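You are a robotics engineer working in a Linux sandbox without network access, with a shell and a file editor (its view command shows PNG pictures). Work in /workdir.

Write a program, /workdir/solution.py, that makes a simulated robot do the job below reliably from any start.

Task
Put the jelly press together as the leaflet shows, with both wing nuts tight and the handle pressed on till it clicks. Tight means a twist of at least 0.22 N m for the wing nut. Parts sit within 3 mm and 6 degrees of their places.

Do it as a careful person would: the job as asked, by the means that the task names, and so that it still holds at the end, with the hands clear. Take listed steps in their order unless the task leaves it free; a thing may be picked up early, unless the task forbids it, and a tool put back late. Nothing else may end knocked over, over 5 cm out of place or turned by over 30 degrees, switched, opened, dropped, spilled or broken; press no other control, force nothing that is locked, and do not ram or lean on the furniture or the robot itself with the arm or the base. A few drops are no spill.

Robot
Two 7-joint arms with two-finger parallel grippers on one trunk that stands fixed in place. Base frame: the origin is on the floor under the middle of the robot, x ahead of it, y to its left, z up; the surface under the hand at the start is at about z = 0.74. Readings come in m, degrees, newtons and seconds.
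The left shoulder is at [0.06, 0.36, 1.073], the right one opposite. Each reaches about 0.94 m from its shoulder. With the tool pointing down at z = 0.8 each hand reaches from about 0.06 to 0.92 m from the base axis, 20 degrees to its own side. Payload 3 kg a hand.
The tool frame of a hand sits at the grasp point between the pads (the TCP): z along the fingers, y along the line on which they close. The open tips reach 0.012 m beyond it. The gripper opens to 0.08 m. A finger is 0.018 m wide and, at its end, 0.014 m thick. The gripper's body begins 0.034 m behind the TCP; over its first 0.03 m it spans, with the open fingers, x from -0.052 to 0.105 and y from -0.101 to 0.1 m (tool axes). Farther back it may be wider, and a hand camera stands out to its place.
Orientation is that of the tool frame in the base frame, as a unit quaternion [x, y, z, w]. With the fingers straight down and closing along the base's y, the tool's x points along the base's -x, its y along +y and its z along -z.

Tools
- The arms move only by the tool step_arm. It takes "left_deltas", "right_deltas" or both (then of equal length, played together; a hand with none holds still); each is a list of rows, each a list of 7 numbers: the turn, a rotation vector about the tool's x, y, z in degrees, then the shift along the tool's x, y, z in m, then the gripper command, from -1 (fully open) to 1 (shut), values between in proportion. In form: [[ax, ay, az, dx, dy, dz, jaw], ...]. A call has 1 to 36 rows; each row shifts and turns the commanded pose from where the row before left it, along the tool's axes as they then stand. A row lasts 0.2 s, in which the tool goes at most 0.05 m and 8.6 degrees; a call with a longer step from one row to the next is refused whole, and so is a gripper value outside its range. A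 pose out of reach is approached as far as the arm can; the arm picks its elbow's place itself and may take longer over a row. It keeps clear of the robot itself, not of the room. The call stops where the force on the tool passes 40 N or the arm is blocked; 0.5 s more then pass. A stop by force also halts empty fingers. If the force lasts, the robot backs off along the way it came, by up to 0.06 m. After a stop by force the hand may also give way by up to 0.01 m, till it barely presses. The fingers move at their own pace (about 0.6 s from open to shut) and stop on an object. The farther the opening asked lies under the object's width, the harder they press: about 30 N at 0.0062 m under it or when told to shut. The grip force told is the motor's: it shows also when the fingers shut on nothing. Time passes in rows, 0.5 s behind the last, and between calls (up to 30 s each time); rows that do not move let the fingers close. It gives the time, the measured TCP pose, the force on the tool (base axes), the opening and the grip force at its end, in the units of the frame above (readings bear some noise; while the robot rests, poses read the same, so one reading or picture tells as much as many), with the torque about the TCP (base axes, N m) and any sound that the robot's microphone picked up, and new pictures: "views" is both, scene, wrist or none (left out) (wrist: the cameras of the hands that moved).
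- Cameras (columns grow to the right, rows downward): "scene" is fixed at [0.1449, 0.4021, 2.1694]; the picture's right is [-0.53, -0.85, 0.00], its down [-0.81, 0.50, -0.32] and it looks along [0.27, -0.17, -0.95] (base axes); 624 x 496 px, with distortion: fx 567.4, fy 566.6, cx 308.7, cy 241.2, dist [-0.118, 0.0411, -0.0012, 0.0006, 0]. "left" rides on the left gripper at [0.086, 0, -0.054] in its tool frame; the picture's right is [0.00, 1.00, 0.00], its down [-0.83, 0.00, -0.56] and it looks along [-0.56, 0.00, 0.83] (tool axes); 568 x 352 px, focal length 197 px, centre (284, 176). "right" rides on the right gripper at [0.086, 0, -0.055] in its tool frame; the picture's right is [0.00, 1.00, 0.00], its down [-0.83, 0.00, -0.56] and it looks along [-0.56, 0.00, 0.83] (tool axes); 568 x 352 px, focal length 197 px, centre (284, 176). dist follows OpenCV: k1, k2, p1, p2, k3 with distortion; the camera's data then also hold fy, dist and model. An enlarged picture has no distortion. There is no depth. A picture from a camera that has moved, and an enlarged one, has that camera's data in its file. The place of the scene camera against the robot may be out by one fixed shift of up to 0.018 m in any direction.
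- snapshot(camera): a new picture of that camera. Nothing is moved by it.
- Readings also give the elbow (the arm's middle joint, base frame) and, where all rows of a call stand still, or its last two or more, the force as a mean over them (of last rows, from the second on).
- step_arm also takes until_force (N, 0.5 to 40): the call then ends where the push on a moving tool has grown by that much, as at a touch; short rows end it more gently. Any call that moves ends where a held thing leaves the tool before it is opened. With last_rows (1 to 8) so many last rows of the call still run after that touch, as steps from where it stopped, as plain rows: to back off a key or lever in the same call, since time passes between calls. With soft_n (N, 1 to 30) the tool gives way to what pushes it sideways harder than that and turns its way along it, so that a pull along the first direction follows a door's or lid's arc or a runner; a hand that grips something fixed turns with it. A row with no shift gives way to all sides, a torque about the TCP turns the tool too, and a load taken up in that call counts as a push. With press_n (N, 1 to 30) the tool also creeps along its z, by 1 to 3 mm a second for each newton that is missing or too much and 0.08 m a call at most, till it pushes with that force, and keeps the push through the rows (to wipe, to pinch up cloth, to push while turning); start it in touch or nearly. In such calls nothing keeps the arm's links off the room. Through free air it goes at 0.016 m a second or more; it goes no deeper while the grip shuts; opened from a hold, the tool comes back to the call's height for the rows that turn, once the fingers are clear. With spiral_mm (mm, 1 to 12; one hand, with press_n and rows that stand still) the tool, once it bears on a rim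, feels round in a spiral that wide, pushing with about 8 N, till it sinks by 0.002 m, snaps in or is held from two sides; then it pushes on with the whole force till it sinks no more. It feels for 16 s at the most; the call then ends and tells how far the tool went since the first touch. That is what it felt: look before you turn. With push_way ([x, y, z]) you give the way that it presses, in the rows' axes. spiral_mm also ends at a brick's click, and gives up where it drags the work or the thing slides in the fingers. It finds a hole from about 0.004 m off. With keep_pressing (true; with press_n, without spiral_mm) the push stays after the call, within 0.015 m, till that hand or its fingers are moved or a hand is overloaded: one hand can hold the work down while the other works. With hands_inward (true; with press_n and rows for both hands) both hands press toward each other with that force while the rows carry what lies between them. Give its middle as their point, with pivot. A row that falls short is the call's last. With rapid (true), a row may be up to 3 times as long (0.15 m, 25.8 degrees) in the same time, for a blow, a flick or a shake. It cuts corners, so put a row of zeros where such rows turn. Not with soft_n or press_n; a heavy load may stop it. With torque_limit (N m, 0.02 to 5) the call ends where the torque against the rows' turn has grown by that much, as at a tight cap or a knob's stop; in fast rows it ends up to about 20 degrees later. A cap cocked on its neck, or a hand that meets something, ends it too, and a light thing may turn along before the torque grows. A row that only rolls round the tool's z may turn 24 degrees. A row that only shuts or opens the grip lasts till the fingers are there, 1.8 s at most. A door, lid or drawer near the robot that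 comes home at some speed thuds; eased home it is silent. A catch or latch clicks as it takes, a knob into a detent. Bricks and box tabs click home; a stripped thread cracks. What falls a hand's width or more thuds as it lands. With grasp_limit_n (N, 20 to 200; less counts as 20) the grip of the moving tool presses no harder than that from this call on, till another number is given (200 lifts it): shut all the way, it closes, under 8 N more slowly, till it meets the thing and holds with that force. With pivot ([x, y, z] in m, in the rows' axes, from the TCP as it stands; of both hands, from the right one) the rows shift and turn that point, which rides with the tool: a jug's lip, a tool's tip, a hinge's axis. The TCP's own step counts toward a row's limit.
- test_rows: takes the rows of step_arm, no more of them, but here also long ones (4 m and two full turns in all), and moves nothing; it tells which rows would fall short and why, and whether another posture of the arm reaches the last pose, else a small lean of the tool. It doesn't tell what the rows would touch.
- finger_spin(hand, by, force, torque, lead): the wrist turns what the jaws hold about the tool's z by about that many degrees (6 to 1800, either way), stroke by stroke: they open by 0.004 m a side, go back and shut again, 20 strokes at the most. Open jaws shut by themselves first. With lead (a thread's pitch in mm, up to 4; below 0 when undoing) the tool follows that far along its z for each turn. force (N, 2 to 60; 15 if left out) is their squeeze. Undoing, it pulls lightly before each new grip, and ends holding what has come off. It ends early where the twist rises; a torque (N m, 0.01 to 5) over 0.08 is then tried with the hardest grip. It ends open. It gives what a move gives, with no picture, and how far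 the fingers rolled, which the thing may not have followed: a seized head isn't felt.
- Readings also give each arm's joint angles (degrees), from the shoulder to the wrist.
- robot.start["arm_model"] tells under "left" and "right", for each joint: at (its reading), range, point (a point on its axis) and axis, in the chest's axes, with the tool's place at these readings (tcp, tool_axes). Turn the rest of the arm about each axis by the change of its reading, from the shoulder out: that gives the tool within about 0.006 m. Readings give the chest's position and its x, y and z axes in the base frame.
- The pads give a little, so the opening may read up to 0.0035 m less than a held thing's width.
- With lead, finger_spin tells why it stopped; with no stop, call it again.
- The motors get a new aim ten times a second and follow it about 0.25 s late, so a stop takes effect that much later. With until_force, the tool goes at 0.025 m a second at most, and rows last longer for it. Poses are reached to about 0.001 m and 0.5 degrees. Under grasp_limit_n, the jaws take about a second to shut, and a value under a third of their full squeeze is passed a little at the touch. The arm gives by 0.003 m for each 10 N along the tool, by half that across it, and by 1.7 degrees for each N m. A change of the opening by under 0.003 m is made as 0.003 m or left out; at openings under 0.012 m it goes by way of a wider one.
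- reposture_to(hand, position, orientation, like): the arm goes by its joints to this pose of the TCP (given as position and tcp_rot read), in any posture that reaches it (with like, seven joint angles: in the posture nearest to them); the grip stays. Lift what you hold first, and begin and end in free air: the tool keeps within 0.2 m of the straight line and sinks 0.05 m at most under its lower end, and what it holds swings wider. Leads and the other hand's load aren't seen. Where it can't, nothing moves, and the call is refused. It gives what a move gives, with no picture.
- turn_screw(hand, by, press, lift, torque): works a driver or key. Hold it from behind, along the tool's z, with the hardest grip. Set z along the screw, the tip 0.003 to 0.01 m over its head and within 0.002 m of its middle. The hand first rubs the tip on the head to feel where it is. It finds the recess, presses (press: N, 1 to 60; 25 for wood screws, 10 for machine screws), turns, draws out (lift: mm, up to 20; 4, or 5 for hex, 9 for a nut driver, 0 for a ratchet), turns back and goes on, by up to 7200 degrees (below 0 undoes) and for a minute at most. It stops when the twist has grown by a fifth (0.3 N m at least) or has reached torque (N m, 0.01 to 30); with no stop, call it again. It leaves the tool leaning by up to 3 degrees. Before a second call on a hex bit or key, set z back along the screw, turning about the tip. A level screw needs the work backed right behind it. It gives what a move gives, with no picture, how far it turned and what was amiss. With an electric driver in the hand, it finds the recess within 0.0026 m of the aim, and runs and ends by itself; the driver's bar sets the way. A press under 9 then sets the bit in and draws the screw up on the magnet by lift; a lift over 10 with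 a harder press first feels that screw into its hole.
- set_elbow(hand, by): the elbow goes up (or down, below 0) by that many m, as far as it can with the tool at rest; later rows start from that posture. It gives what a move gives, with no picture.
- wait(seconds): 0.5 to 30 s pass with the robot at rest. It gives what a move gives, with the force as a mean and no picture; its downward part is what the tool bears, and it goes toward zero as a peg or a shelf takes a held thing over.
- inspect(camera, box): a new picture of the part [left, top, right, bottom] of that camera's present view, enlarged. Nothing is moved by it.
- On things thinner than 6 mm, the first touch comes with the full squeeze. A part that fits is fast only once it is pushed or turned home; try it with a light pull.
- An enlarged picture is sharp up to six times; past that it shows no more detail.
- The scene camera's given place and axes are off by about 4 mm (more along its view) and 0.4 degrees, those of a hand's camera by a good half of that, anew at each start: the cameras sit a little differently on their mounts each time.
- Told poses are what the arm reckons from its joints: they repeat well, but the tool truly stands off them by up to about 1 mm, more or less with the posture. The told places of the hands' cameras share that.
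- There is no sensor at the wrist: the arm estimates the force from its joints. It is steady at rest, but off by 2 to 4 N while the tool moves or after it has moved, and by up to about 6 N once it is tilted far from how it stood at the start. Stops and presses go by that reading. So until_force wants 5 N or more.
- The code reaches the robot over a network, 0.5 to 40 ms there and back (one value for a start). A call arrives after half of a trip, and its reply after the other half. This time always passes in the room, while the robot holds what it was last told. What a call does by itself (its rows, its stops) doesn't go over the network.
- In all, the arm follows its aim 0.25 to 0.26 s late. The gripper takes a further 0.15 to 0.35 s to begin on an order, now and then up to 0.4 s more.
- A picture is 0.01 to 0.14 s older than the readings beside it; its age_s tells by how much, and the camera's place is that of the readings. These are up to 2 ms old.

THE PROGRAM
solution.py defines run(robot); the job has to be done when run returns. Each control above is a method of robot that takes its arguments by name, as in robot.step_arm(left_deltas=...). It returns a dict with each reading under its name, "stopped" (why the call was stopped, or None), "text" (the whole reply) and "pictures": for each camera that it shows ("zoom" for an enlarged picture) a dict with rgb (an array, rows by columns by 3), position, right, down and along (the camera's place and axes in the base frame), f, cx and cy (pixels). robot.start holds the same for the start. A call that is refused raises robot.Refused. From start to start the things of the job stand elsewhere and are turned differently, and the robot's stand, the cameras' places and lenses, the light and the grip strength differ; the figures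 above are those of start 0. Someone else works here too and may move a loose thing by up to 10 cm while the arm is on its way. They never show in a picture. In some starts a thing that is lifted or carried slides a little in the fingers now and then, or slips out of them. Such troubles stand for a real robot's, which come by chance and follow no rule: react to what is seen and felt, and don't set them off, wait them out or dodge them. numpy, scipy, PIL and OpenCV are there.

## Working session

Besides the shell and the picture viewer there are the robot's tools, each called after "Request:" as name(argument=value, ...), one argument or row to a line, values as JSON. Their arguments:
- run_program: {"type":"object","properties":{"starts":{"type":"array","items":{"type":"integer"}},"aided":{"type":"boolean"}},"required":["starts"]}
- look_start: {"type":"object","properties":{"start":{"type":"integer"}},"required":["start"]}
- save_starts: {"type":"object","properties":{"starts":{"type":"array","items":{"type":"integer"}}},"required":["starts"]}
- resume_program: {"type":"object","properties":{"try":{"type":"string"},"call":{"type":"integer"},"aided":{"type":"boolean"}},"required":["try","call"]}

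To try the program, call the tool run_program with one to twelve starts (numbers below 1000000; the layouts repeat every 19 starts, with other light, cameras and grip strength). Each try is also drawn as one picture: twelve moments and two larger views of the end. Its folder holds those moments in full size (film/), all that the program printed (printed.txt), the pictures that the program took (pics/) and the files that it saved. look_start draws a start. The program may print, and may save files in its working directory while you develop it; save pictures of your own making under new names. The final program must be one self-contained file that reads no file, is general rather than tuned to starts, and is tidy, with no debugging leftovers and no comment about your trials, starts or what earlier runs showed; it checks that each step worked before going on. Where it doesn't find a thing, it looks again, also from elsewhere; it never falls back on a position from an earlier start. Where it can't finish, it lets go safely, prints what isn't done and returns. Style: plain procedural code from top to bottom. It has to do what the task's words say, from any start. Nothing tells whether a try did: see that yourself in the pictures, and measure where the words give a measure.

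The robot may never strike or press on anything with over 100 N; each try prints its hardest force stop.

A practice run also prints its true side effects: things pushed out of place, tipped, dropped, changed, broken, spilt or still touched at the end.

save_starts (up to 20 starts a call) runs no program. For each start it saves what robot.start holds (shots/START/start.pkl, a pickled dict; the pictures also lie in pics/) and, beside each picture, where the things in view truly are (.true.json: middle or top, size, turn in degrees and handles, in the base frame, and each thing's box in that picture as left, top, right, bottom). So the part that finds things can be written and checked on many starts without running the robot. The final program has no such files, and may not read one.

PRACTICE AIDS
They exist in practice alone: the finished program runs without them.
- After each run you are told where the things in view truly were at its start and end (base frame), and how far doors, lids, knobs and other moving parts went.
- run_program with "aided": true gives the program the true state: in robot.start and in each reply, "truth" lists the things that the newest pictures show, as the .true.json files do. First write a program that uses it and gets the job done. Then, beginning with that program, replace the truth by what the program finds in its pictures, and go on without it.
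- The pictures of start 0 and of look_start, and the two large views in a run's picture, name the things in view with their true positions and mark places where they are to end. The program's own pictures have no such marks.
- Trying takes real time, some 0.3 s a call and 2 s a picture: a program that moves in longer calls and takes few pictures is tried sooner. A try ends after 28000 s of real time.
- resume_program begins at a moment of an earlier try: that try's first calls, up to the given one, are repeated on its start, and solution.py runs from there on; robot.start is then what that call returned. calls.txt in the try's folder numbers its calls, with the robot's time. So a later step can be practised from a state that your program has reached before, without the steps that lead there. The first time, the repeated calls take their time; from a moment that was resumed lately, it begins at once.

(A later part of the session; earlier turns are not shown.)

```bash
cd /workdir; cat parts/g_room.py parts/h_move.py parts/i_look.py
```

```text
# ---------------------------------------------------------------- keeping clear of things

CELL = 0.002
MAP_CORNER = np.array([-0.1, -1.0])


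def box_points(low, high, spacing):
    """Points all over the faces of a box (mm)."""
    lines = [np.linspace(a, b, math.ceil((b - a) / spacing) + 1) for a, b in zip(low, high)]
    points = np.stack(np.meshgrid(*lines), -1).reshape(-1, 3)
    return points[((points == low) | (points == high)).any(1)] * MM


BODY = np.vstack([box_points(low, high, 14) for low, high in (
    ((-23, -102, -62), (23, 102, -34)), ((-33, -102, -105), (33, 102, -62)), ((-53, -14, -85), (-23, 14, -47)),
    ((75, -13, -78), (111, 13, -45)), ((33, -13, -115), (100, 13, -65)), ((-48, -48, -200), (48, 48, -105)))])
FINGER = np.vstack([box_points((-x, near, back), (x, far, front), 6)
                    for x, near, far, back, front in ((9.5, 0, 14.5, -7, 12), (11, 2, 21, -18, -7), (13, 6, 28, -34, -18))])


def finger_points(opening):
    points = FINGER + [0, opening / 2, 0]
    return np.vstack([points, points * [1, -1, 1]])


def height_maps(job, without=None):
    """How high the table, the things on it and the arms' feet reach, with all of them widened by some mm."""
    heights = np.full((1000, 750), TABLE, np.float32)
    cover = triangles([thing for thing in job.things if thing is not without and thing.pose is not None])
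    corners = np.round((cover[..., :2] - MAP_CORNER) / CELL * 16).astype(np.int32)
    tops = cover[..., 2].max(1)
    for k in np.argsort(tops):
        cv2.fillConvexPoly(heights, corners[k], float(tops[k]), cv2.LINE_8, 4)
    for arm in job.arms:
        cv2.circle(heights, ((arm.shoulder[:2] - MAP_CORNER) / CELL).astype(int).tolist(), 45, 1.2, -1)
    maps = {0: heights}
    for before, margin in zip((0, 2, 4, 6, 20, 40), (2, 4, 6, 20, 40, 60)):
        size = margin - before + 1
        heights = maps[margin] = cv2.dilate(heights, cv2.getStructuringElement(cv2.MORPH_ELLIPSE, (size, size)))
    return maps


def headroom(heights, points):
    """How far the lowest of each row of points is over a height map."""
    cells = np.clip(np.round((points[..., :2] - MAP_CORNER) / CELL).astype(int), 0, np.array(heights.shape[::-1]) - 1)
    return (points[..., 2] - heights[cells[..., 1], cells[..., 0]]).min(-1)


def arm_room(maps, arm, angles):
    """How far the wrist and the forearm are over everything. The forearm bulges toward the other arm."""
    tools, joints, axes = chain(arm, angles)
    along, inward = axes[:, 4], axes[:, 5] * -arm.sign * np.sign(arm.axes[5, 1])
    along = along * np.sign(np.sum(along * (joints[:, 5] - joints[:, 3]), 1, keepdims=True))

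    def balls(*places):
        return np.stack([joints[:, 5] - back * along + aside * inward for back, aside in places], 1)

    thick = np.concatenate([balls((0, 0), (0, 0.04), (0, 0.08), (0.18, 0.045), (0.23, 0), (0.28, 0), (0.33, 0)),
                            carried(tools, np.array([[0, 0, -0.2], [0, 0, -0.25]]))], 1)
    return np.minimum(headroom(maps[60], thick) - 0.06, headroom(maps[40], balls((0.06, 0.09), (0.1, 0.085), (0.14, 0.075))) - 0.05)


def bulk(arm):
    """Points on the hand and on what it holds, in the tool frame."""
    points = [BODY, finger_points(0.04 * (1 - arm.jaw))]
    if arm.load:
        corners = arm.load.kind.shape.points / MM
        points.append(apply(arm.grip, box_points(corners.min(0), corners.max(0), 20)))
    return np.vstack(points)


def raised(pose, points, level):
    """A pose lifted till all its points are over a level."""
    return shift(z=max(0, level - apply(pose, points)[:, 2].min())) @ pose


def route(job, arm, goal):
    """The joint angles of stops on a way through free air, from straight over the hand to straight over a goal."""
    maps, points, here = height_maps(job, arm.load), bulk(arm), tool_pose(job, arm)
    levels = np.arange(0.86, 1.11, 0.03)
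    seeds = joint_angles(job, arm), solve(arm, goal[None])[0][0]
    ends = []
    for pose, seed in zip((here, goal), seeds):
        angles, reached = solve(arm, np.array([raised(pose, points, level) for level in levels]), [seed] * len(levels))
        ends.append(angles[reached] if reached.any() else np.array([seed]))
    pairs = sorted(np.ndindex(len(ends[0]), len(ends[1])), key=lambda pair: sum(pair) + max(pair))
    for detour in (False, True):
        for first, last in pairs:
            stops = [ends[0][first], (ends[0][first] + ends[1][last]) / 2, ends[1][last]]
            if detour:
                middle = raised(chain(arm, stops[1][None])[0][0], points, 1.1)
                out = middle[:2, 3] - arm.shoulder[:2]
                middle[:2, 3] = arm.shoulder[:2] + 0.5 * out / np.linalg.norm(out)
                stops[1] = solve(arm, middle[None], stops[1][None])[0][0]
            path = np.vstack([np.linspace(a, b, 2 + int(np.abs(a - b).max() / 2)) for a, b in zip(stops, stops[1:])])
            swept = carried(chain(arm, path)[0], points)
            if swept[..., 2].min() > 0.85 and min(headroom(maps[20], swept).min(), arm_room(maps, arm, path).min()) > 0.015:
                return stops if detour or np.abs(stops[0] - stops[2])[:6].max() > 45 else stops[::2]
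    raise Setback(f"the {arm.side} arm has no free way")


# ---------------------------------------------------------------- moving

class Setback(Exception):
    """Something didn't work and has to be looked at again."""


def tool_pose(job, arm):
    axes = Rotation.from_quat(job.now[arm.side + "_tcp_rot"]).as_matrix()
    return frame(job.now[arm.side + "_position"] + axes @ arm.pivot, axes)


def joint_angles(job, arm):
    return np.array(job.now[arm.side + "_joint angles"])


def grip_force(job, arm):
    return job.now[arm.side + "_grip_force"]


def opening(job, arm):
    return job.now[arm.side + "_width"]


def command(job, arm, control, **arguments):
    """Calls a control that moves an arm, and keeps track of what its hand holds."""
    job.now.update(control(**arguments))
    trace(job, arm, control, arguments)  #DEV
    job.sounds += [line for line in job.now["text"].splitlines() if line.startswith("heard")]
    if arm.load:
        arm.load.pose = tool_pose(job, arm) @ arm.grip
        if opening(job, arm) < 0.001:
            lost, arm.load, arm.aim = arm.load, None, None
            lost.pose, lost.found, lost.fell = arm.origin[0], False, tool_pose(job, arm)
            raise Setback(f"the {lost.kind.name} slipped out of the fingers")
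    return job.now["stopped"]


def play(job, arm, rows, **options):
    return command(job, arm, job.robot.step_arm, **{arm.side + "_deltas": rows}, pivot=arm.pivot.tolist(), views="none", **options)


def slide_to(job, arm, goal, step=0.03, **options):
    """Moves the tool straight to a pose. Gives the reason if it was stopped."""
    here = tool_pose(job, arm)
    if arm.aim is not None:  # rows go on from the last aim, round which the readings scatter
        here = arm.aim @ to_pose(to_twist(inverse(arm.aim) @ here) / 3)
    way = to_twist(inverse(here) @ goal)
    count = min(36, math.ceil(max(np.linalg.norm(way[:3]) / step, np.linalg.norm(way[3:]) / 7, 1)))
    rows = [[*way[3:] / count, *apply(turn(*-way[3:] * k / count), way[:3] / count), arm.jaw] for k in range(count)]
    stop = play(job, arm, np.array(rows).tolist(), **options)
    arm.aim = None if stop or apart(tool_pose(job, arm), goal)[0] > 0.004 else goal
    return stop


def go_to(job, arm, goal, step=0.03, **options):
    stop = slide_to(job, arm, goal, step, **options)
    distance, angle = apart(tool_pose(job, arm), goal)
    if stop or distance > 0.008 or angle > 6:
        raise Setback(f"the {arm.side} hand didn't get through")


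def rise(job, arm, height, step=0.02):
    go_to(job, arm, shift(z=height) @ tool_pose(job, arm), step)


def wrist_angle(job, arm):
    """How far the last joint is from the middle of its range, counted about the tool's z."""
    return (joint_angles(job, arm)[6] - arm.limits[6].mean()) * round(arm.axes[6] @ arm.tool[:3, 2])


def roll(job, arm, angle, step=8.5, **options):
    """Turns the tool about its z. Gives the reason if it was stopped."""
    count = min(36, math.ceil(abs(angle) / step + 0.001))
    stop = play(job, arm, [[0, 0, float(np.clip(angle / count, -8.5, 8.5)), 0, 0, 0, arm.jaw]] * count, **options)
    arm.aim = None if stop or arm.aim is None else arm.aim @ turn(z=angle)
    return stop


def set_jaws(job, arm, width, force=200):
    arm.jaw = float(np.clip(1 - width / 0.04, -1, 1))
    for _ in range(2):
        if not play(job, arm, [[0, 0, 0, 0, 0, 0, arm.jaw]], grasp_limit_n=force):
            break


def swing_to(job, arm, angles):
    """Goes to some joint angles. Where the robot won't, the tool goes the same way and leaves the elbow to it."""
    poses, arm.aim = chain(arm, np.linspace(joint_angles(job, arm), angles, 5)[1:])[0], None
    try:
        if command(job, arm, job.robot.reposture_to, hand=arm.side, position=poses[-1, :3, 3].tolist(), like=angles.tolist(),
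                   orientation=Rotation.from_matrix(poses[-1, :3, :3]).as_quat().tolist()):
            raise Setback(f"the {arm.side} arm was stopped on its way")
    except job.robot.Refused:
        say("  REFUSED", angles, poses[-1])  #DEV
        for pose in poses:
            go_to(job, arm, pose)


def travel(job, arm, goal, down=True):
    """Goes up, across and down to a pose, with the other arm out of the way."""
    for other in job.arms:
        if other is not arm and apart(tool_pose(job, other), other.park)[0] > 0.03:
            travel_alone(job, other, other.park, True)
    job.goal = arm, goal
    travel_alone(job, arm, goal, down)


def travel_alone(job, arm, goal, down):
    first, *stops = route(job, arm, goal)
    height = chain(arm, first[None])[0][0, 2, 3] - tool_pose(job, arm)[2, 3]
    if height > 0.004:
        rise(job, arm, height)
    for angles in stops:
        swing_to(job, arm, angles)
    if down and apart(tool_pose(job, arm), goal)[0] > 0.004:
        go_to(job, arm, goal)


# ---------------------------------------------------------------- looking

SURE, PLAIN = 1.12, 1.55  # scores in whole pictures: the thing is there, and its pose is beyond doubt
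CLEAR = 9  # the score on loose edges from which a fallen thing is there
FAIR, SHARP = 0.55, 0.8  # supports in an enlarged picture: the thing is there, and no other pose need be tried
VANTAGES = [[(0.39, 0.36, 1.19, 0), (0.42, 0.02, 1.19, 0)],
            [(0.55, 0.45, 1.17, -40), (0.58, 0.12, 1.17, 30)],
            [(0.36, 0.56, 1.17, 0), (0.62, 0.30, 1.15, -85)]]


def make_things():
    """A thing that sits in another has that one as its host, and a seat in the host's frame.

    fell: the pose near which it was lost. glimpse: the pose at which its colour showed last."""
    kinds = make_kinds()
    things = [SimpleNamespace(kind=kinds[name], shape=kinds[name].shape, pose=None, found=False, host=None, seat=None,
                              rests=[], fell=None, glimpse=None)
              for name in ["base", "leaflet", "rack", "pan", "beam", "rest", "ram", "hoop", "cup", "handle", "nut", "nut"]
              + ["stave"] * 8]
    for stave, seat in zip(things[-8:], RACK_SEATS):
        stave.host, stave.seat = things[2], seat
    return things


def named(job, *names):
    return [thing for thing in job.things if thing.kind.name in names]


def group(job, host):
    return [host] + [thing for thing in job.things if thing.host is host]


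def is_loose(job, thing):
    return thing.host is None and not any(arm.load is thing for arm in job.arms)


def joined(things):
    """One shape of things of a group, in the frame of their host."""
    return mesh(*[(apply(np.eye(4) if thing.host is None else thing.seat, thing.shape.points), thing.shape.faces,
                   thing.shape.colours) for thing in things])


def note(job, host, pose):
    """Notes where a thing is, with all that sits in it."""
    for thing in group(job, host):
        thing.pose, thing.found = pose if thing is host else pose @ thing.seat, True


def cover_of(job, but):
    return triangles([thing for thing in job.things if thing.found and not any(thing is other for other in but)])


def corners_of(things):
    return np.vstack([apply(thing.pose, thing.shape.points) for thing in things])


def take_picture(job, arm, points, margin):
    """A picture by a hand's camera, enlarged round some points if they are given."""
    tool = tool_pose(job, arm)
    if points is None:
        picture = job.robot.snapshot(camera=arm.side)["pictures"][arm.side]
    else:
        lens = arm.lens
        pixels, depths = project(lens, apply(inverse(tool @ lens.camera @ arm.mount @ inverse(lens.camera)), points))
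        low, high = np.clip([pixels.min(0), pixels.max(0)], 0, lens.size)
        half = lens.size / 2 * np.clip(np.max((high - low + 2 * margin * lens.focus / depths.mean()) / lens.size), 0.17, 1)
        middle = np.clip((low + high) / 2, half, lens.size - half)
        picture = job.robot.inspect(camera=arm.side, box=np.r_[middle - half, middle + half].round(1).tolist())["pictures"]["zoom"]
    picture = {**picture, "position": picture["position"] + tool[:3, :3] @ arm.pivot}
    view = make_view(picture, arm.mount, tool, opening(job, arm))
    keep(job, arm, picture, view)  #DEV
    return view


def look(job, arm, points=None, margin=0.012):
    """A picture with its colours sorted out. A camera's first one is of the whole table, and sets its white."""
    view = take_picture(job, arm, points, margin)
    if arm.white is None:
        arm.white = table_colour(view)
    view.odds = colour_odds(view, arm.white)
    return view


def calibrate(job, arm):
    """Finds a camera's true place on its hand."""
    tool = tool_pose(job, arm)
    mount, support = camera_mount(take_picture(job, arm, apply(tool, pad_lines().reshape(-1, 3)), 0.02), tool)
    say(arm.side, "mount", mount[:3, 3] * 1000, support)  #DEV
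    arm.mount = arm.mount @ mount
    arm.calibrated = support > 0.85


def hunches(job, views, thing):
    if thing.kind.name == "leaflet":
        return leaflet_guesses(views)
    beam, = named(job, "beam")
    if thing.kind.name == "rest" and beam.found:
        return [shift(*beam.pose[:2, 3], TABLE) @ turn(z=heading(beam.pose[:, 0]))]
    return [] if thing.pose is None else [thing.pose]


def locate(job, arm, views):
    """Checks that the things are where they were, and searches for the others. An arm takes a second look at doubtful parts."""
    hosts = [thing for thing in job.things if is_loose(job, thing)]
    for thing in [thing for thing in hosts if thing.found]:
        members = group(job, thing)
        match = judge(views, joined(members), thing.kind, thing.pose, cover_of(job, members))
        if match.score < SURE:
            for member in members:
                member.found = False
        elif apart(match.pose, thing.pose)[0] > 0.003:
            note(job, thing, match.pose)
    for thing in [thing for thing in hosts if not thing.found]:
        shape, cover = joined(group(job, thing)), cover_of(job, [])
        match = search(views, shape, thing.kind, cover, job.outline, hunches(job, views, thing))
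        say("search", thing.kind.name, match.score, match.support, match.pose)  #DEV
        if thing.kind.grasps and 0 < match.score < PLAIN:
            view = look(job, arm, apply(match.pose, shape.points), 0.03)
            match = max(match, search([view], shape, thing.kind, cover, job.outline, [match.pose]), key=lambda match: match.score)
            say("  zoomed", match.score, match.support, match.pose)  #DEV
        thing.glimpse = match.pose if match.score > 0.8 else None
        if match.score > (SURE if thing.kind.grasps else 0.8):
            note(job, thing, match.pose)


def hunt(job, thing, spot, yaw):
    """Looks closely from three sides for a thing that may have fallen near a spot. Tells whether it is there."""
    arm = min([arm for arm in job.arms if not arm.load], key=lambda arm: np.linalg.norm(arm.shoulder - spot))
    out = (spot - arm.shoulder)[:2]
    over = shift(*arm.shoulder[:2], 1.08) @ turn(z=heading(out)) @ shift(np.clip(np.linalg.norm(out), 0.36, 0.68)) @ turn(z=yaw)
    views = []
    for x, y in ((0.02, -0.09), (-0.07, 0), (0.02, 0.09)):
        travel(job, arm, over @ shift(x, y) @ DOWN)
        views.append(look(job, arm, ring_at([spot[:2]], TABLE), 0.14))
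    known = [other for other in job.things if other.found and other is not thing]
    for host in [other for other in known if is_loose(job, other) and np.linalg.norm((other.pose[:3, 3] - spot)[:2]) < 0.2]:
        match = judge(views, joined(group(job, host)), host.kind, host.pose, cover_of(job, [thing] + group(job, host)))
        if match.support > SHARP:
            note(job, host, match.pose)
    for view in views:
        view.loose = loose_edges(view, known, job.outline)
    hunches = [] if thing.pose is None else [thing.pose @ turn(x, y) for x in (0, -12, 12) for y in (0, -12, 12)]
    match = search_fallen(views, thing.kind, known, height_maps(job, thing)[0], spot, hunches)
    say("hunt", thing.kind.name, match.score, match.support, match.pose, " ".join(str(view.number) for view in views))  #DEV
    if match.score < CLEAR or match.support < 0.65:
        sketch(job, views[1:2], "hunt_" + thing.kind.name)  #DEV
        return False
    note(job, thing, match.pose)
    thing.fell = match.pose
    sketch(job, views[1:2], "hunt_" + thing.kind.name)  #DEV
    return True


def survey(job, wanted):
    """Looks over the table from more and more places till the wanted things are found."""
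    views, arms = [], [arm for arm in job.arms if not arm.load]
    for places, side in zip(VANTAGES, (0, 70, -70)):
        for arm in arms:
            set_jaws(job, arm, 0.08)
            for x, y, z, yaw in places:
                travel(job, arm, shift(x, y * arm.sign, z) @ turn(z=yaw * arm.sign) @ DOWN)
                if not arm.calibrated:
                    calibrate(job, arm)
                views.append(look(job, arm))
        if job.outline is None:
            job.outline = cv2.convexHull(np.float32(np.vstack([table_outline(view) for view in views])))[:, 0]
        locate(job, arms[-1], views)
        sketch(job, views, "survey")  #DEV
        for thing in wanted:
            if thing.kind.grasps and is_loose(job, thing) and (thing.fell is not None or not thing.found):
                clues = [thing.pose] if thing.found else [thing.glimpse]
                for clue in clues + [thing.pose if thing.fell is None else thing.fell]:
                    if clue is not None and hunt(job, thing, clue[:3, 3], side):
                        break
        if all(thing.found for thing in wanted):
            return


def look_at(job, arm, thing):
    """Finds a thing exactly from close by."""
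    host = thing.host or thing
    members = group(job, host)
    shape, cover = joined(members), cover_of(job, members)
    view = look(job, arm, corners_of(members), 0.02)
    match = best_match([view], shape, host.kind, [host.pose], cover)
    say("look_at", thing.kind.name, match.score, match.support, delta(host.pose, match.pose))  #DEV
    if match.support < SHARP:
        match = search([view], shape, host.kind, cover, job.outline, [match.pose])
        say("  again", match.score, match.support, delta(host.pose, match.pose))  #DEV
    if match.support < FAIR:
        view = look(job, arm)
        match = search([view], shape, host.kind, cover, job.outline)
        say("  wide", match.score, match.support, match.pose)  #DEV
        if match.score < SURE:
            raise Setback(f"the {thing.kind.name} isn't where it was")
    ray, sunk = view.eye - match.pose[:3, 3], TABLE - 0.001 - apply(match.pose, shape.points)[:, 2].min()
    note(job, host, shift(*ray / ray[2] * max(0, sunk)) @ match.pose)  # one picture tells little of the depth
    if thing.host:
        thing.pose, support = fit([view], thing.shape, thing.pose, cover_of(job, [thing]), [0.001, 0.001, 0.0003, 0.3, 0.3, 1], 0.001)
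        say("  own", support, delta(host.pose @ thing.seat, thing.pose))  #DEV
        if support < 0.5:
            thing.host, thing.found, thing.fell = None, False, thing.pose
            raise Setback(f"the {thing.kind.name} isn't in the {host.kind.name}")
    sketch(job, [view], "look_" + thing.kind.name)  #DEV
```

```bash
cd /workdir; cat parts/j_plan.py parts/l_steps.py
```

```text
# ---------------------------------------------------------------- choosing arms and grasps

CARRY_COST = 6


def make_place(host, seat, guides=(), kind=None):
    """Where a thing is to go: a seat in a host's frame and the things that guide it in, or a pose on the table."""
    depth, drop, rise = kind.fit if kind else (0.0, 0.0005, 0.03)
    slack = 0.008 if kind and kind.name == "handle" else 0.003
    return SimpleNamespace(host=host, seat=seat, guides=guides, depth=depth, drop=drop, rise=rise, slack=slack)


def pose_of(place):
    return place.seat if place.host is None else place.host.pose @ place.seat


def grasp_costs(job, maps, kind, grasps, poses):
    """What it costs each arm to hold a thing with each grasp at rows of poses, and which pose of a row is cheapest.

    Both by row, arm and grasp."""
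    tools = np.array([poses @ grasp.pose for grasp in grasps])
    costs = np.full((len(job.arms), *tools.shape[:3]), np.inf)
    own = np.full(tools.shape[:3], np.inf)
    slants = np.degrees(np.arccos(np.clip(np.sum(poses[..., :3, 2] * poses[:, :1, :3, 2], -1), -1, 1)))
    for k, grasp in enumerate(grasps):
        usable = (tools[k, ..., 2, 2] < 0.1) & (np.abs(tools[k, ..., 2, 1]) < 0.46)
        fingers, body = carried(tools[k][usable], finger_points(grasp.opening)), carried(tools[k][usable], BODY)
        free = (headroom(maps[2], fingers) > -0.0005) & (headroom(maps[4], body) > 0.003)
        tight = 2.0 * (headroom(maps[6], fingers) < 0.0005) + 1.5 * (headroom(maps[20], body) < 0.005)
        own[k][usable] = np.where(free, tight, np.inf)
        level = 1 + tools[k, ..., 2, 2]
        own[k] += grasp.cost + grasp.lying * (poses[..., 2, 2] < 0.7) + slants / 10 + 2 * level + 3 * level ** 3
    low = tools[np.isfinite(own)]
    high = low.copy()
    high[:, 2, 3] = np.where(low[:, 2, 3] > 0.81, np.maximum(low[:, 2, 3] + kind.fit[2] + 0.025, 1.02), 0.92)
    for k, arm in enumerate(job.arms if len(low) else ()):
        angles, reached = solve(arm, low)
        lifted, cleared = solve(arm, high, angles)
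        spare = np.minimum(np.minimum(angles, lifted) - arm.limits[:, 0], arm.limits[:, 1] - np.maximum(angles, lifted))
        strain = np.maximum(0, 20 - spare[:, 1:].min(1)) / 10 + np.linalg.norm(low[:, :2, 3] - arm.shoulder[:2] - [0.45, 0], axis=1)
        strain += np.abs(angles[:, 6]) / 400 + np.abs(angles[:, 2]) / 20
        for failure in [goal for culprit, goal in job.failures if culprit is arm]:
            strain += 3 * np.exp(-np.sum(((low - failure)[:, :2] * [1.5, 1.5, 1.5, 15]) ** 2, (1, 2)))
        costs[k][np.isfinite(own)] = np.where(reached & cleared & (arm_room(maps, arm, angles) > 0), strain, np.inf)
    costs = (costs + own).transpose(2, 0, 1, 3)
    return costs.min(3), costs.argmin(3)


def hold_on(points):
    """The width of what lies between the pads, of points in the tool frame, and what a hold on that costs."""
    between = points[(np.abs(points[:, 0]) < 0.009) & (points[:, 2] < 0.012)]
    padded = between[np.abs(between[:, 2] - 0.001) < 0.007]
    if len(padded) < 20 or np.ptp(padded[:, 1]) < max(0.002, np.ptp(between[:, 1]) - 0.001):
        return 0.0, np.inf
    one, other = (padded[np.abs(padded[:, 1] - end) < 0.0007] for end in (padded[:, 1].min(), padded[:, 1].max()))
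    askew = np.linalg.norm((one[:, None] - other)[..., ::2], axis=2).min()
    return np.ptp(padded[:, 1]), 10 * askew / np.ptp(padded[:, 1])


def rough_grasps(job, maps, kind, pose):
    """The best few grasps of a thing as it now lies, also askew and off centre, for where the room allows none of its own."""
    heights, points, grasps = height_maps(job)[2], apply(pose, skin(kind.shape, 0.0012)), []
    spots = np.unique(carried(pose @ kind.twins, np.array([grasp.point for grasp in kind.grasps])).reshape(-1, 3).round(3), axis=0)
    ahead = heading(pose[:, np.argmin(np.abs(pose[2, :3]))])
    for spot in spots[::1 + len(spots) // 9]:
        near = points[np.linalg.norm(points - spot, axis=1) < 0.05]
        droop = 2000 * kind.shape.areas.sum() * np.linalg.norm((points.mean(0) - spot)[:2])
        for yaw, roll, lean in itertools.product(range(0, 360, 15), (0, -10, 10), range(-50, 51, 10)):
            tool = shift(*spot) @ turn(z=ahead + yaw) @ turn(x=roll) @ DOWN @ turn(y=lean)
            seen = apply(inverse(tool), near)
            across = np.append(seen[(np.abs(seen[:, 0]) < 0.012) & (seen[:, 2] < 0.012), 1], 0)
            tool, width = tool @ shift(y=(across.min() + across.max()) / 2), np.ptp(across)
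            for aside in (0, 0.034 - width / 2, width / 2 - 0.034) if width < 0.066 else ():
                gape, start = width + 0.012 + 2 * abs(aside), tool @ shift(y=aside)
                lift = shift(z=max(0, 0.002 - headroom(heights, apply(start, finger_points(gape)))))
                if headroom(maps[4], apply(lift @ start, BODY)) > 0.003:
                    held, cost = hold_on(apply(inverse(lift @ tool), near))
                    cost += 5 + (lean / 40) ** 2 + abs(roll) / 10 + abs(aside) * 80
                    if cost < 15:
                        grasps.append(make_grasp(inverse(pose) @ lift @ start, apply(inverse(pose), tool[:3, 3]), held, gape,
                                                 cost + droop, final=False, give=0.75 * held))
    costs = grasp_costs(job, maps, kind, grasps, pose[None, None])[0].min((0, 1)) if grasps else []
    return [grasps[k] for k in np.argsort(costs)[:30] if costs[k] < np.inf]


def free_spots(job, maps, kind):
    """Bare spots of the table where a thing can be put down, to the left, ahead and to the right."""
    bare = np.zeros(maps[2].shape, np.uint8)
    cv2.fillConvexPoly(bare, ((job.outline - MAP_CORNER) / CELL).astype(np.int32), 1)
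    room = cv2.distanceTransform(bare & (maps[2] < TABLE + 0.001), cv2.DIST_L2, 3) * CELL
    room -= np.linalg.norm(kind.shape.points[:, :2], axis=1).max()
    y, x = np.indices(room.shape) * CELL + MAP_CORNER[::-1, None, None]
    spots = []
    for side in (0.33, 0, -0.33):
        best = np.argmax(np.minimum(room, 0.1) - 0.25 * np.hypot(x - 0.5, y - side) - (room < 0.02))
        spots.append((x.flat[best], y.flat[best]))
    return spots


def relay_places(job, maps, thing):
    """Places where a thing can wait to be taken with another grasp or by the other arm."""
    kind = thing.kind
    if kind.name == "stave":
        rack, = named(job, "rack")
        empty = [seat for seat in RACK_SEATS if not any(other.seat is seat and other.host is rack for other in job.things)]
        places = [make_place(rack, seat, ("rack",), kind) for seat in empty]
    else:
        places = []
    for rest, yaws in (kind.rests + kind.upsets)[:2] + thing.rests:
        places += [make_place(None, shift(x, y, TABLE) @ turn(z=yaw) @ rest)
                   for x, y in free_spots(job, maps, kind) for yaw in yaws[::3]]
    return places


def landings(kind, pose):
    """The poses in which a thing may be let go on the table. A nut or the handle rights itself from a slant."""
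    slants = {"nut": (0, 15, -15, 25, -25), "handle": (0, 36, -36)}.get(kind.name, (0,))
    poses = np.array([pose @ twin @ turn(x=slant) for slant in slants for twin in kind.twins])
    poses[:, 2, 3] += apply(pose, kind.shape.points)[:, 2].min() - carried(poses, kind.shape.points)[..., 2].min(1)
    return poses


def as_it_is(thing):
    """The rests of a thing that keeps its present slant."""
    return [(raised(frame((0, 0, 0), thing.pose[:3, :3]), thing.shape.points, 0), range(0, 360, 10))]


def plan(job, thing, place):
    """The first carry on the cheapest way of a thing to its place, with up to two halts. With no place, to any halt."""
    kind, maps = thing.kind, height_maps(job, thing)
    holder = next((arm for arm in job.arms if arm.load is thing), None)
    pose, grasps = raised(thing.pose, kind.shape.points, TABLE), kind.grasps
    ends = np.array([pose @ kind.twins, (shift(z=place.drop) @ pose_of(place) if place else pose) @ kind.twins])
    if holder:
        grasps = grasps + [SimpleNamespace(**{**vars(holder.grasp), "pose": inverse(holder.grip)})]
    elif not thing.host and grasp_costs(job, maps, kind, grasps, ends[:1])[0].min() > 8:
        grasps = grasps + rough_grasps(job, maps, kind, pose)
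        thing.rests = as_it_is(thing)
    (source, target), (source_twin, target_twin) = grasp_costs(job, maps, kind, grasps, ends)
    target[:, [not (place and grasp.final) for grasp in grasps]] = np.inf
    if holder:
        source[:] = np.inf
        source[[arm is holder for arm in job.arms], -1] = 0
    places, totals, poses, choices = [place], (source + target)[None], ends[1:], target_twin[None]
    if totals.min() > CARRY_COST + 3:
        halts = relay_places(job, maps, thing)
        arrivals = np.array([landings(kind, pose_of(halt)) for halt in halts])
        arrive, arrive_twin = grasp_costs(job, maps, kind, grasps, arrivals)
        leave = grasp_costs(job, maps, kind, grasps, arrivals[:, :len(kind.twins)])[0]
        onward = (leave + target).min((1, 2)) + CARRY_COST
        onward = np.minimum(onward, ((leave[:, None] + arrive).min((2, 3)) + onward + CARRY_COST).min(1))
        places, poses, choices = places + halts, [*poses, *arrivals], np.vstack([choices, arrive_twin])
        totals = np.vstack([totals, source + arrive + (onward[:, None, None] if place else 0)])
    where, who, how = np.unravel_index(np.argmin(totals), totals.shape)
    if totals.min() == np.inf:
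        return SimpleNamespace(cost=np.inf)
    return SimpleNamespace(cost=totals.min(), thing=thing, arm=job.arms[who], grasp=grasps[how], place=places[where],
                           start=ends[0][source_twin[who, how]] @ grasps[how].pose,
                           twin=inverse(shift(z=places[where].drop) @ pose_of(places[where])) @ poses[where][choices[where, who, how]])


def make_room(job, thing, place, carry):
    """The carry given, or one that takes another part out of the way if that is worth it."""
    for other in job.things:
        if other is thing or other.host or not other.found or not other.kind.grasps or apart(other.pose, thing.pose)[0] > 0.25:
            continue
        pose, other.pose = other.pose, None
        eased = plan(job, thing, place).cost
        other.pose = pose
        if eased + CARRY_COST < carry.cost:
            aside = plan(job, other, None)
            aside.cost += eased + CARRY_COST
            carry = min(carry, aside, key=lambda carry: carry.cost)
    return carry


def way_down(job, thing):
    """A carry of a held thing to any halt, at its present slant if no other is in reach."""
    carry = plan(job, thing, None)
    if carry.cost == np.inf:
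        thing.rests = as_it_is(thing)
        carry = plan(job, thing, None)
    return carry


# ---------------------------------------------------------------- the job

def begin(robot):
    job = SimpleNamespace(robot=robot, now=dict(robot.start), things=make_things(), outline=None, sounds=[],
                          mishaps=(Setback, robot.Refused, ValueError, cv2.error),
                          goal=(None, None), failures=[], arms=[make_arm(robot.start, side) for side in ("left", "right")])
    for arm in job.arms:
        arm.lens = make_view(robot.start["pictures"][arm.side], np.eye(4), np.eye(4), 0.08)
        arm.lens.camera = inverse(tool_pose(job, arm)) @ arm.lens.camera
        arm.lens.eye = arm.lens.camera[:3, 3]
    return job


def leaflet_steps(job):
    """The parts and their places, in the leaflet's order."""
    base, = named(job, "base")
    steps = [("cup", shift(0, -0.118, 0.010), ("base",)), ("pan", shift(z=0.064), ("base",))]
    steps += [("stave", turn(z=angle) @ shift(0.047, 0, 0.080), ("pan",)) for angle in (0, 180, 45, 135, 225, 315, 90, 270)]
    steps += [("hoop", shift(z=0.144), ("stave",)), ("ram", shift(z=0.080), ("stave", "hoop")), ("beam", shift(z=0.198), ("base",))]
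    steps += [("nut", shift(x, 0, 0.214), ("base", "beam")) for x in (-0.095, 0.095)] + [("handle", shift(z=0.249), ("beam",))]
    return [(name, make_place(base, seat, guides, named(job, name)[0].kind)) for name, seat, guides in steps]


def recover(job, name):
    """Backs the hands off and looks over the table again."""
    for arm in job.arms:
        if tool_pose(job, arm)[2, 3] < 1.05:
            slide_to(job, arm, shift(z=0.04) @ tool_pose(job, arm), 0.01)
    survey(job, named(job, "base", name))


def fitted(job, name, place):
    """The part that sits in a place, if there is one. A nut or the handle that is found there isn't pulled at again."""
    for thing in named(job, name):
        if name in FASTENERS and thing.found and is_loose(job, thing):
            seen = inverse(pose_of(place)) @ thing.pose
            if np.linalg.norm(seen[:2, 3]) < 0.005 and abs(seen[2, 3]) < 0.01 and tilt(seen) < 8:
                settle(job, thing, place)
        if thing.host is place.host and np.allclose(thing.seat[:2, 3], place.seat[:2, 3], atol=0.005):
            return thing
    return None


def next_carry(job, name, place):
    held = next((arm.load for arm in job.arms if arm.load), None)
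    loose = [held] if held else [thing for thing in named(job, name) if thing.found and thing.host is not place.host][:3]
    if not loose or not place.host.found:
        job.failures += [job.goal] * 2  # a whole survey has failed
        raise Setback(f"the {name if place.host.found else 'base'} isn't in sight")
    carry = min([plan(job, thing, place) for thing in loose], key=lambda carry: carry.cost)
    if held and (carry.cost == np.inf or held.kind.name != name):
        carry = way_down(job, held)
    elif not held and carry.cost > 4 * CARRY_COST:
        carry = make_room(job, loose[0], place, carry)
    if carry.cost == np.inf:
        raise Setback(f"no hand can bring the {name} to its place")
    say("PLAN", name, carry.cost, carry.arm.side, carry.grasp.width * 1000, carry.grasp.cost, carry.place is place, carry.start)  #DEV
    return carry


def do_step(job, name, place):
    """Brings a part to its place, by as many carries as it takes, and makes it fast. Tells whether that worked."""
    lost = False
    job.sounds, job.failures = [], []
    for _ in range(24):
        try:
            if lost:
                recover(job, name)
            lost = False
            checkpoint(job)  #DEV
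            if not fitted(job, name, place):
                carry = next_carry(job, name, place)
                if (carry.arm.load or take(job, carry)) and put(job, carry) and carry.place.host and not carry.thing.host:
                    check_seat(job, carry)
            part = fitted(job, name, place)
            if part:
                checkpoint(job)  #DEV
                if name == "nut":
                    tighten(job, part, place)
                if name == "handle":
                    press_home(job, part, place)
                return True
        except job.mishaps as setback:
            print(f"Looking again: {setback}.")
            say("SETBACK", str(setback))  #DEV
            lost = True
            job.failures.append(job.goal)  # other ways get their turn
            for arm in job.arms:
                if arm.load:
                    arm.grasp.final = False
            if len(job.failures) >= 12:
                break
    return False


def clear_away(job):
    """Puts down what a hand still holds, and parks both hands."""
    for arm in sorted(job.arms, key=lambda arm: -tool_pose(job, arm)[2, 3]):
        try:
            if arm.load:
                carry = way_down(job, arm.load)
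                if carry.cost < np.inf:
                    put(job, carry)
            travel_alone(job, arm, arm.park, True)
        except job.mishaps as setback:
            print(f"While clearing away: {setback}.")


def assemble(job):
    steps = leaflet_steps(job)
    steps = [step for k, step in enumerate(steps) if not fitted(job, *step) or k == getattr(job, "redo", None)]  #DEV
    while steps and do_step(job, *steps[0]):
        steps.pop(0)
    clear_away(job)
    print("Not done: " + ", ".join(name for name, _ in steps) if steps else "The press is put together.")


def run(robot):
    job = begin(robot)
    try:
        for arm in job.arms:
            rise(job, arm, 1.17 - tool_pose(job, arm)[2, 3])
        survey(job, job.things)
    except job.mishaps as setback:
        print(f"The first look was cut short: {setback}.")
    assemble(job)
```

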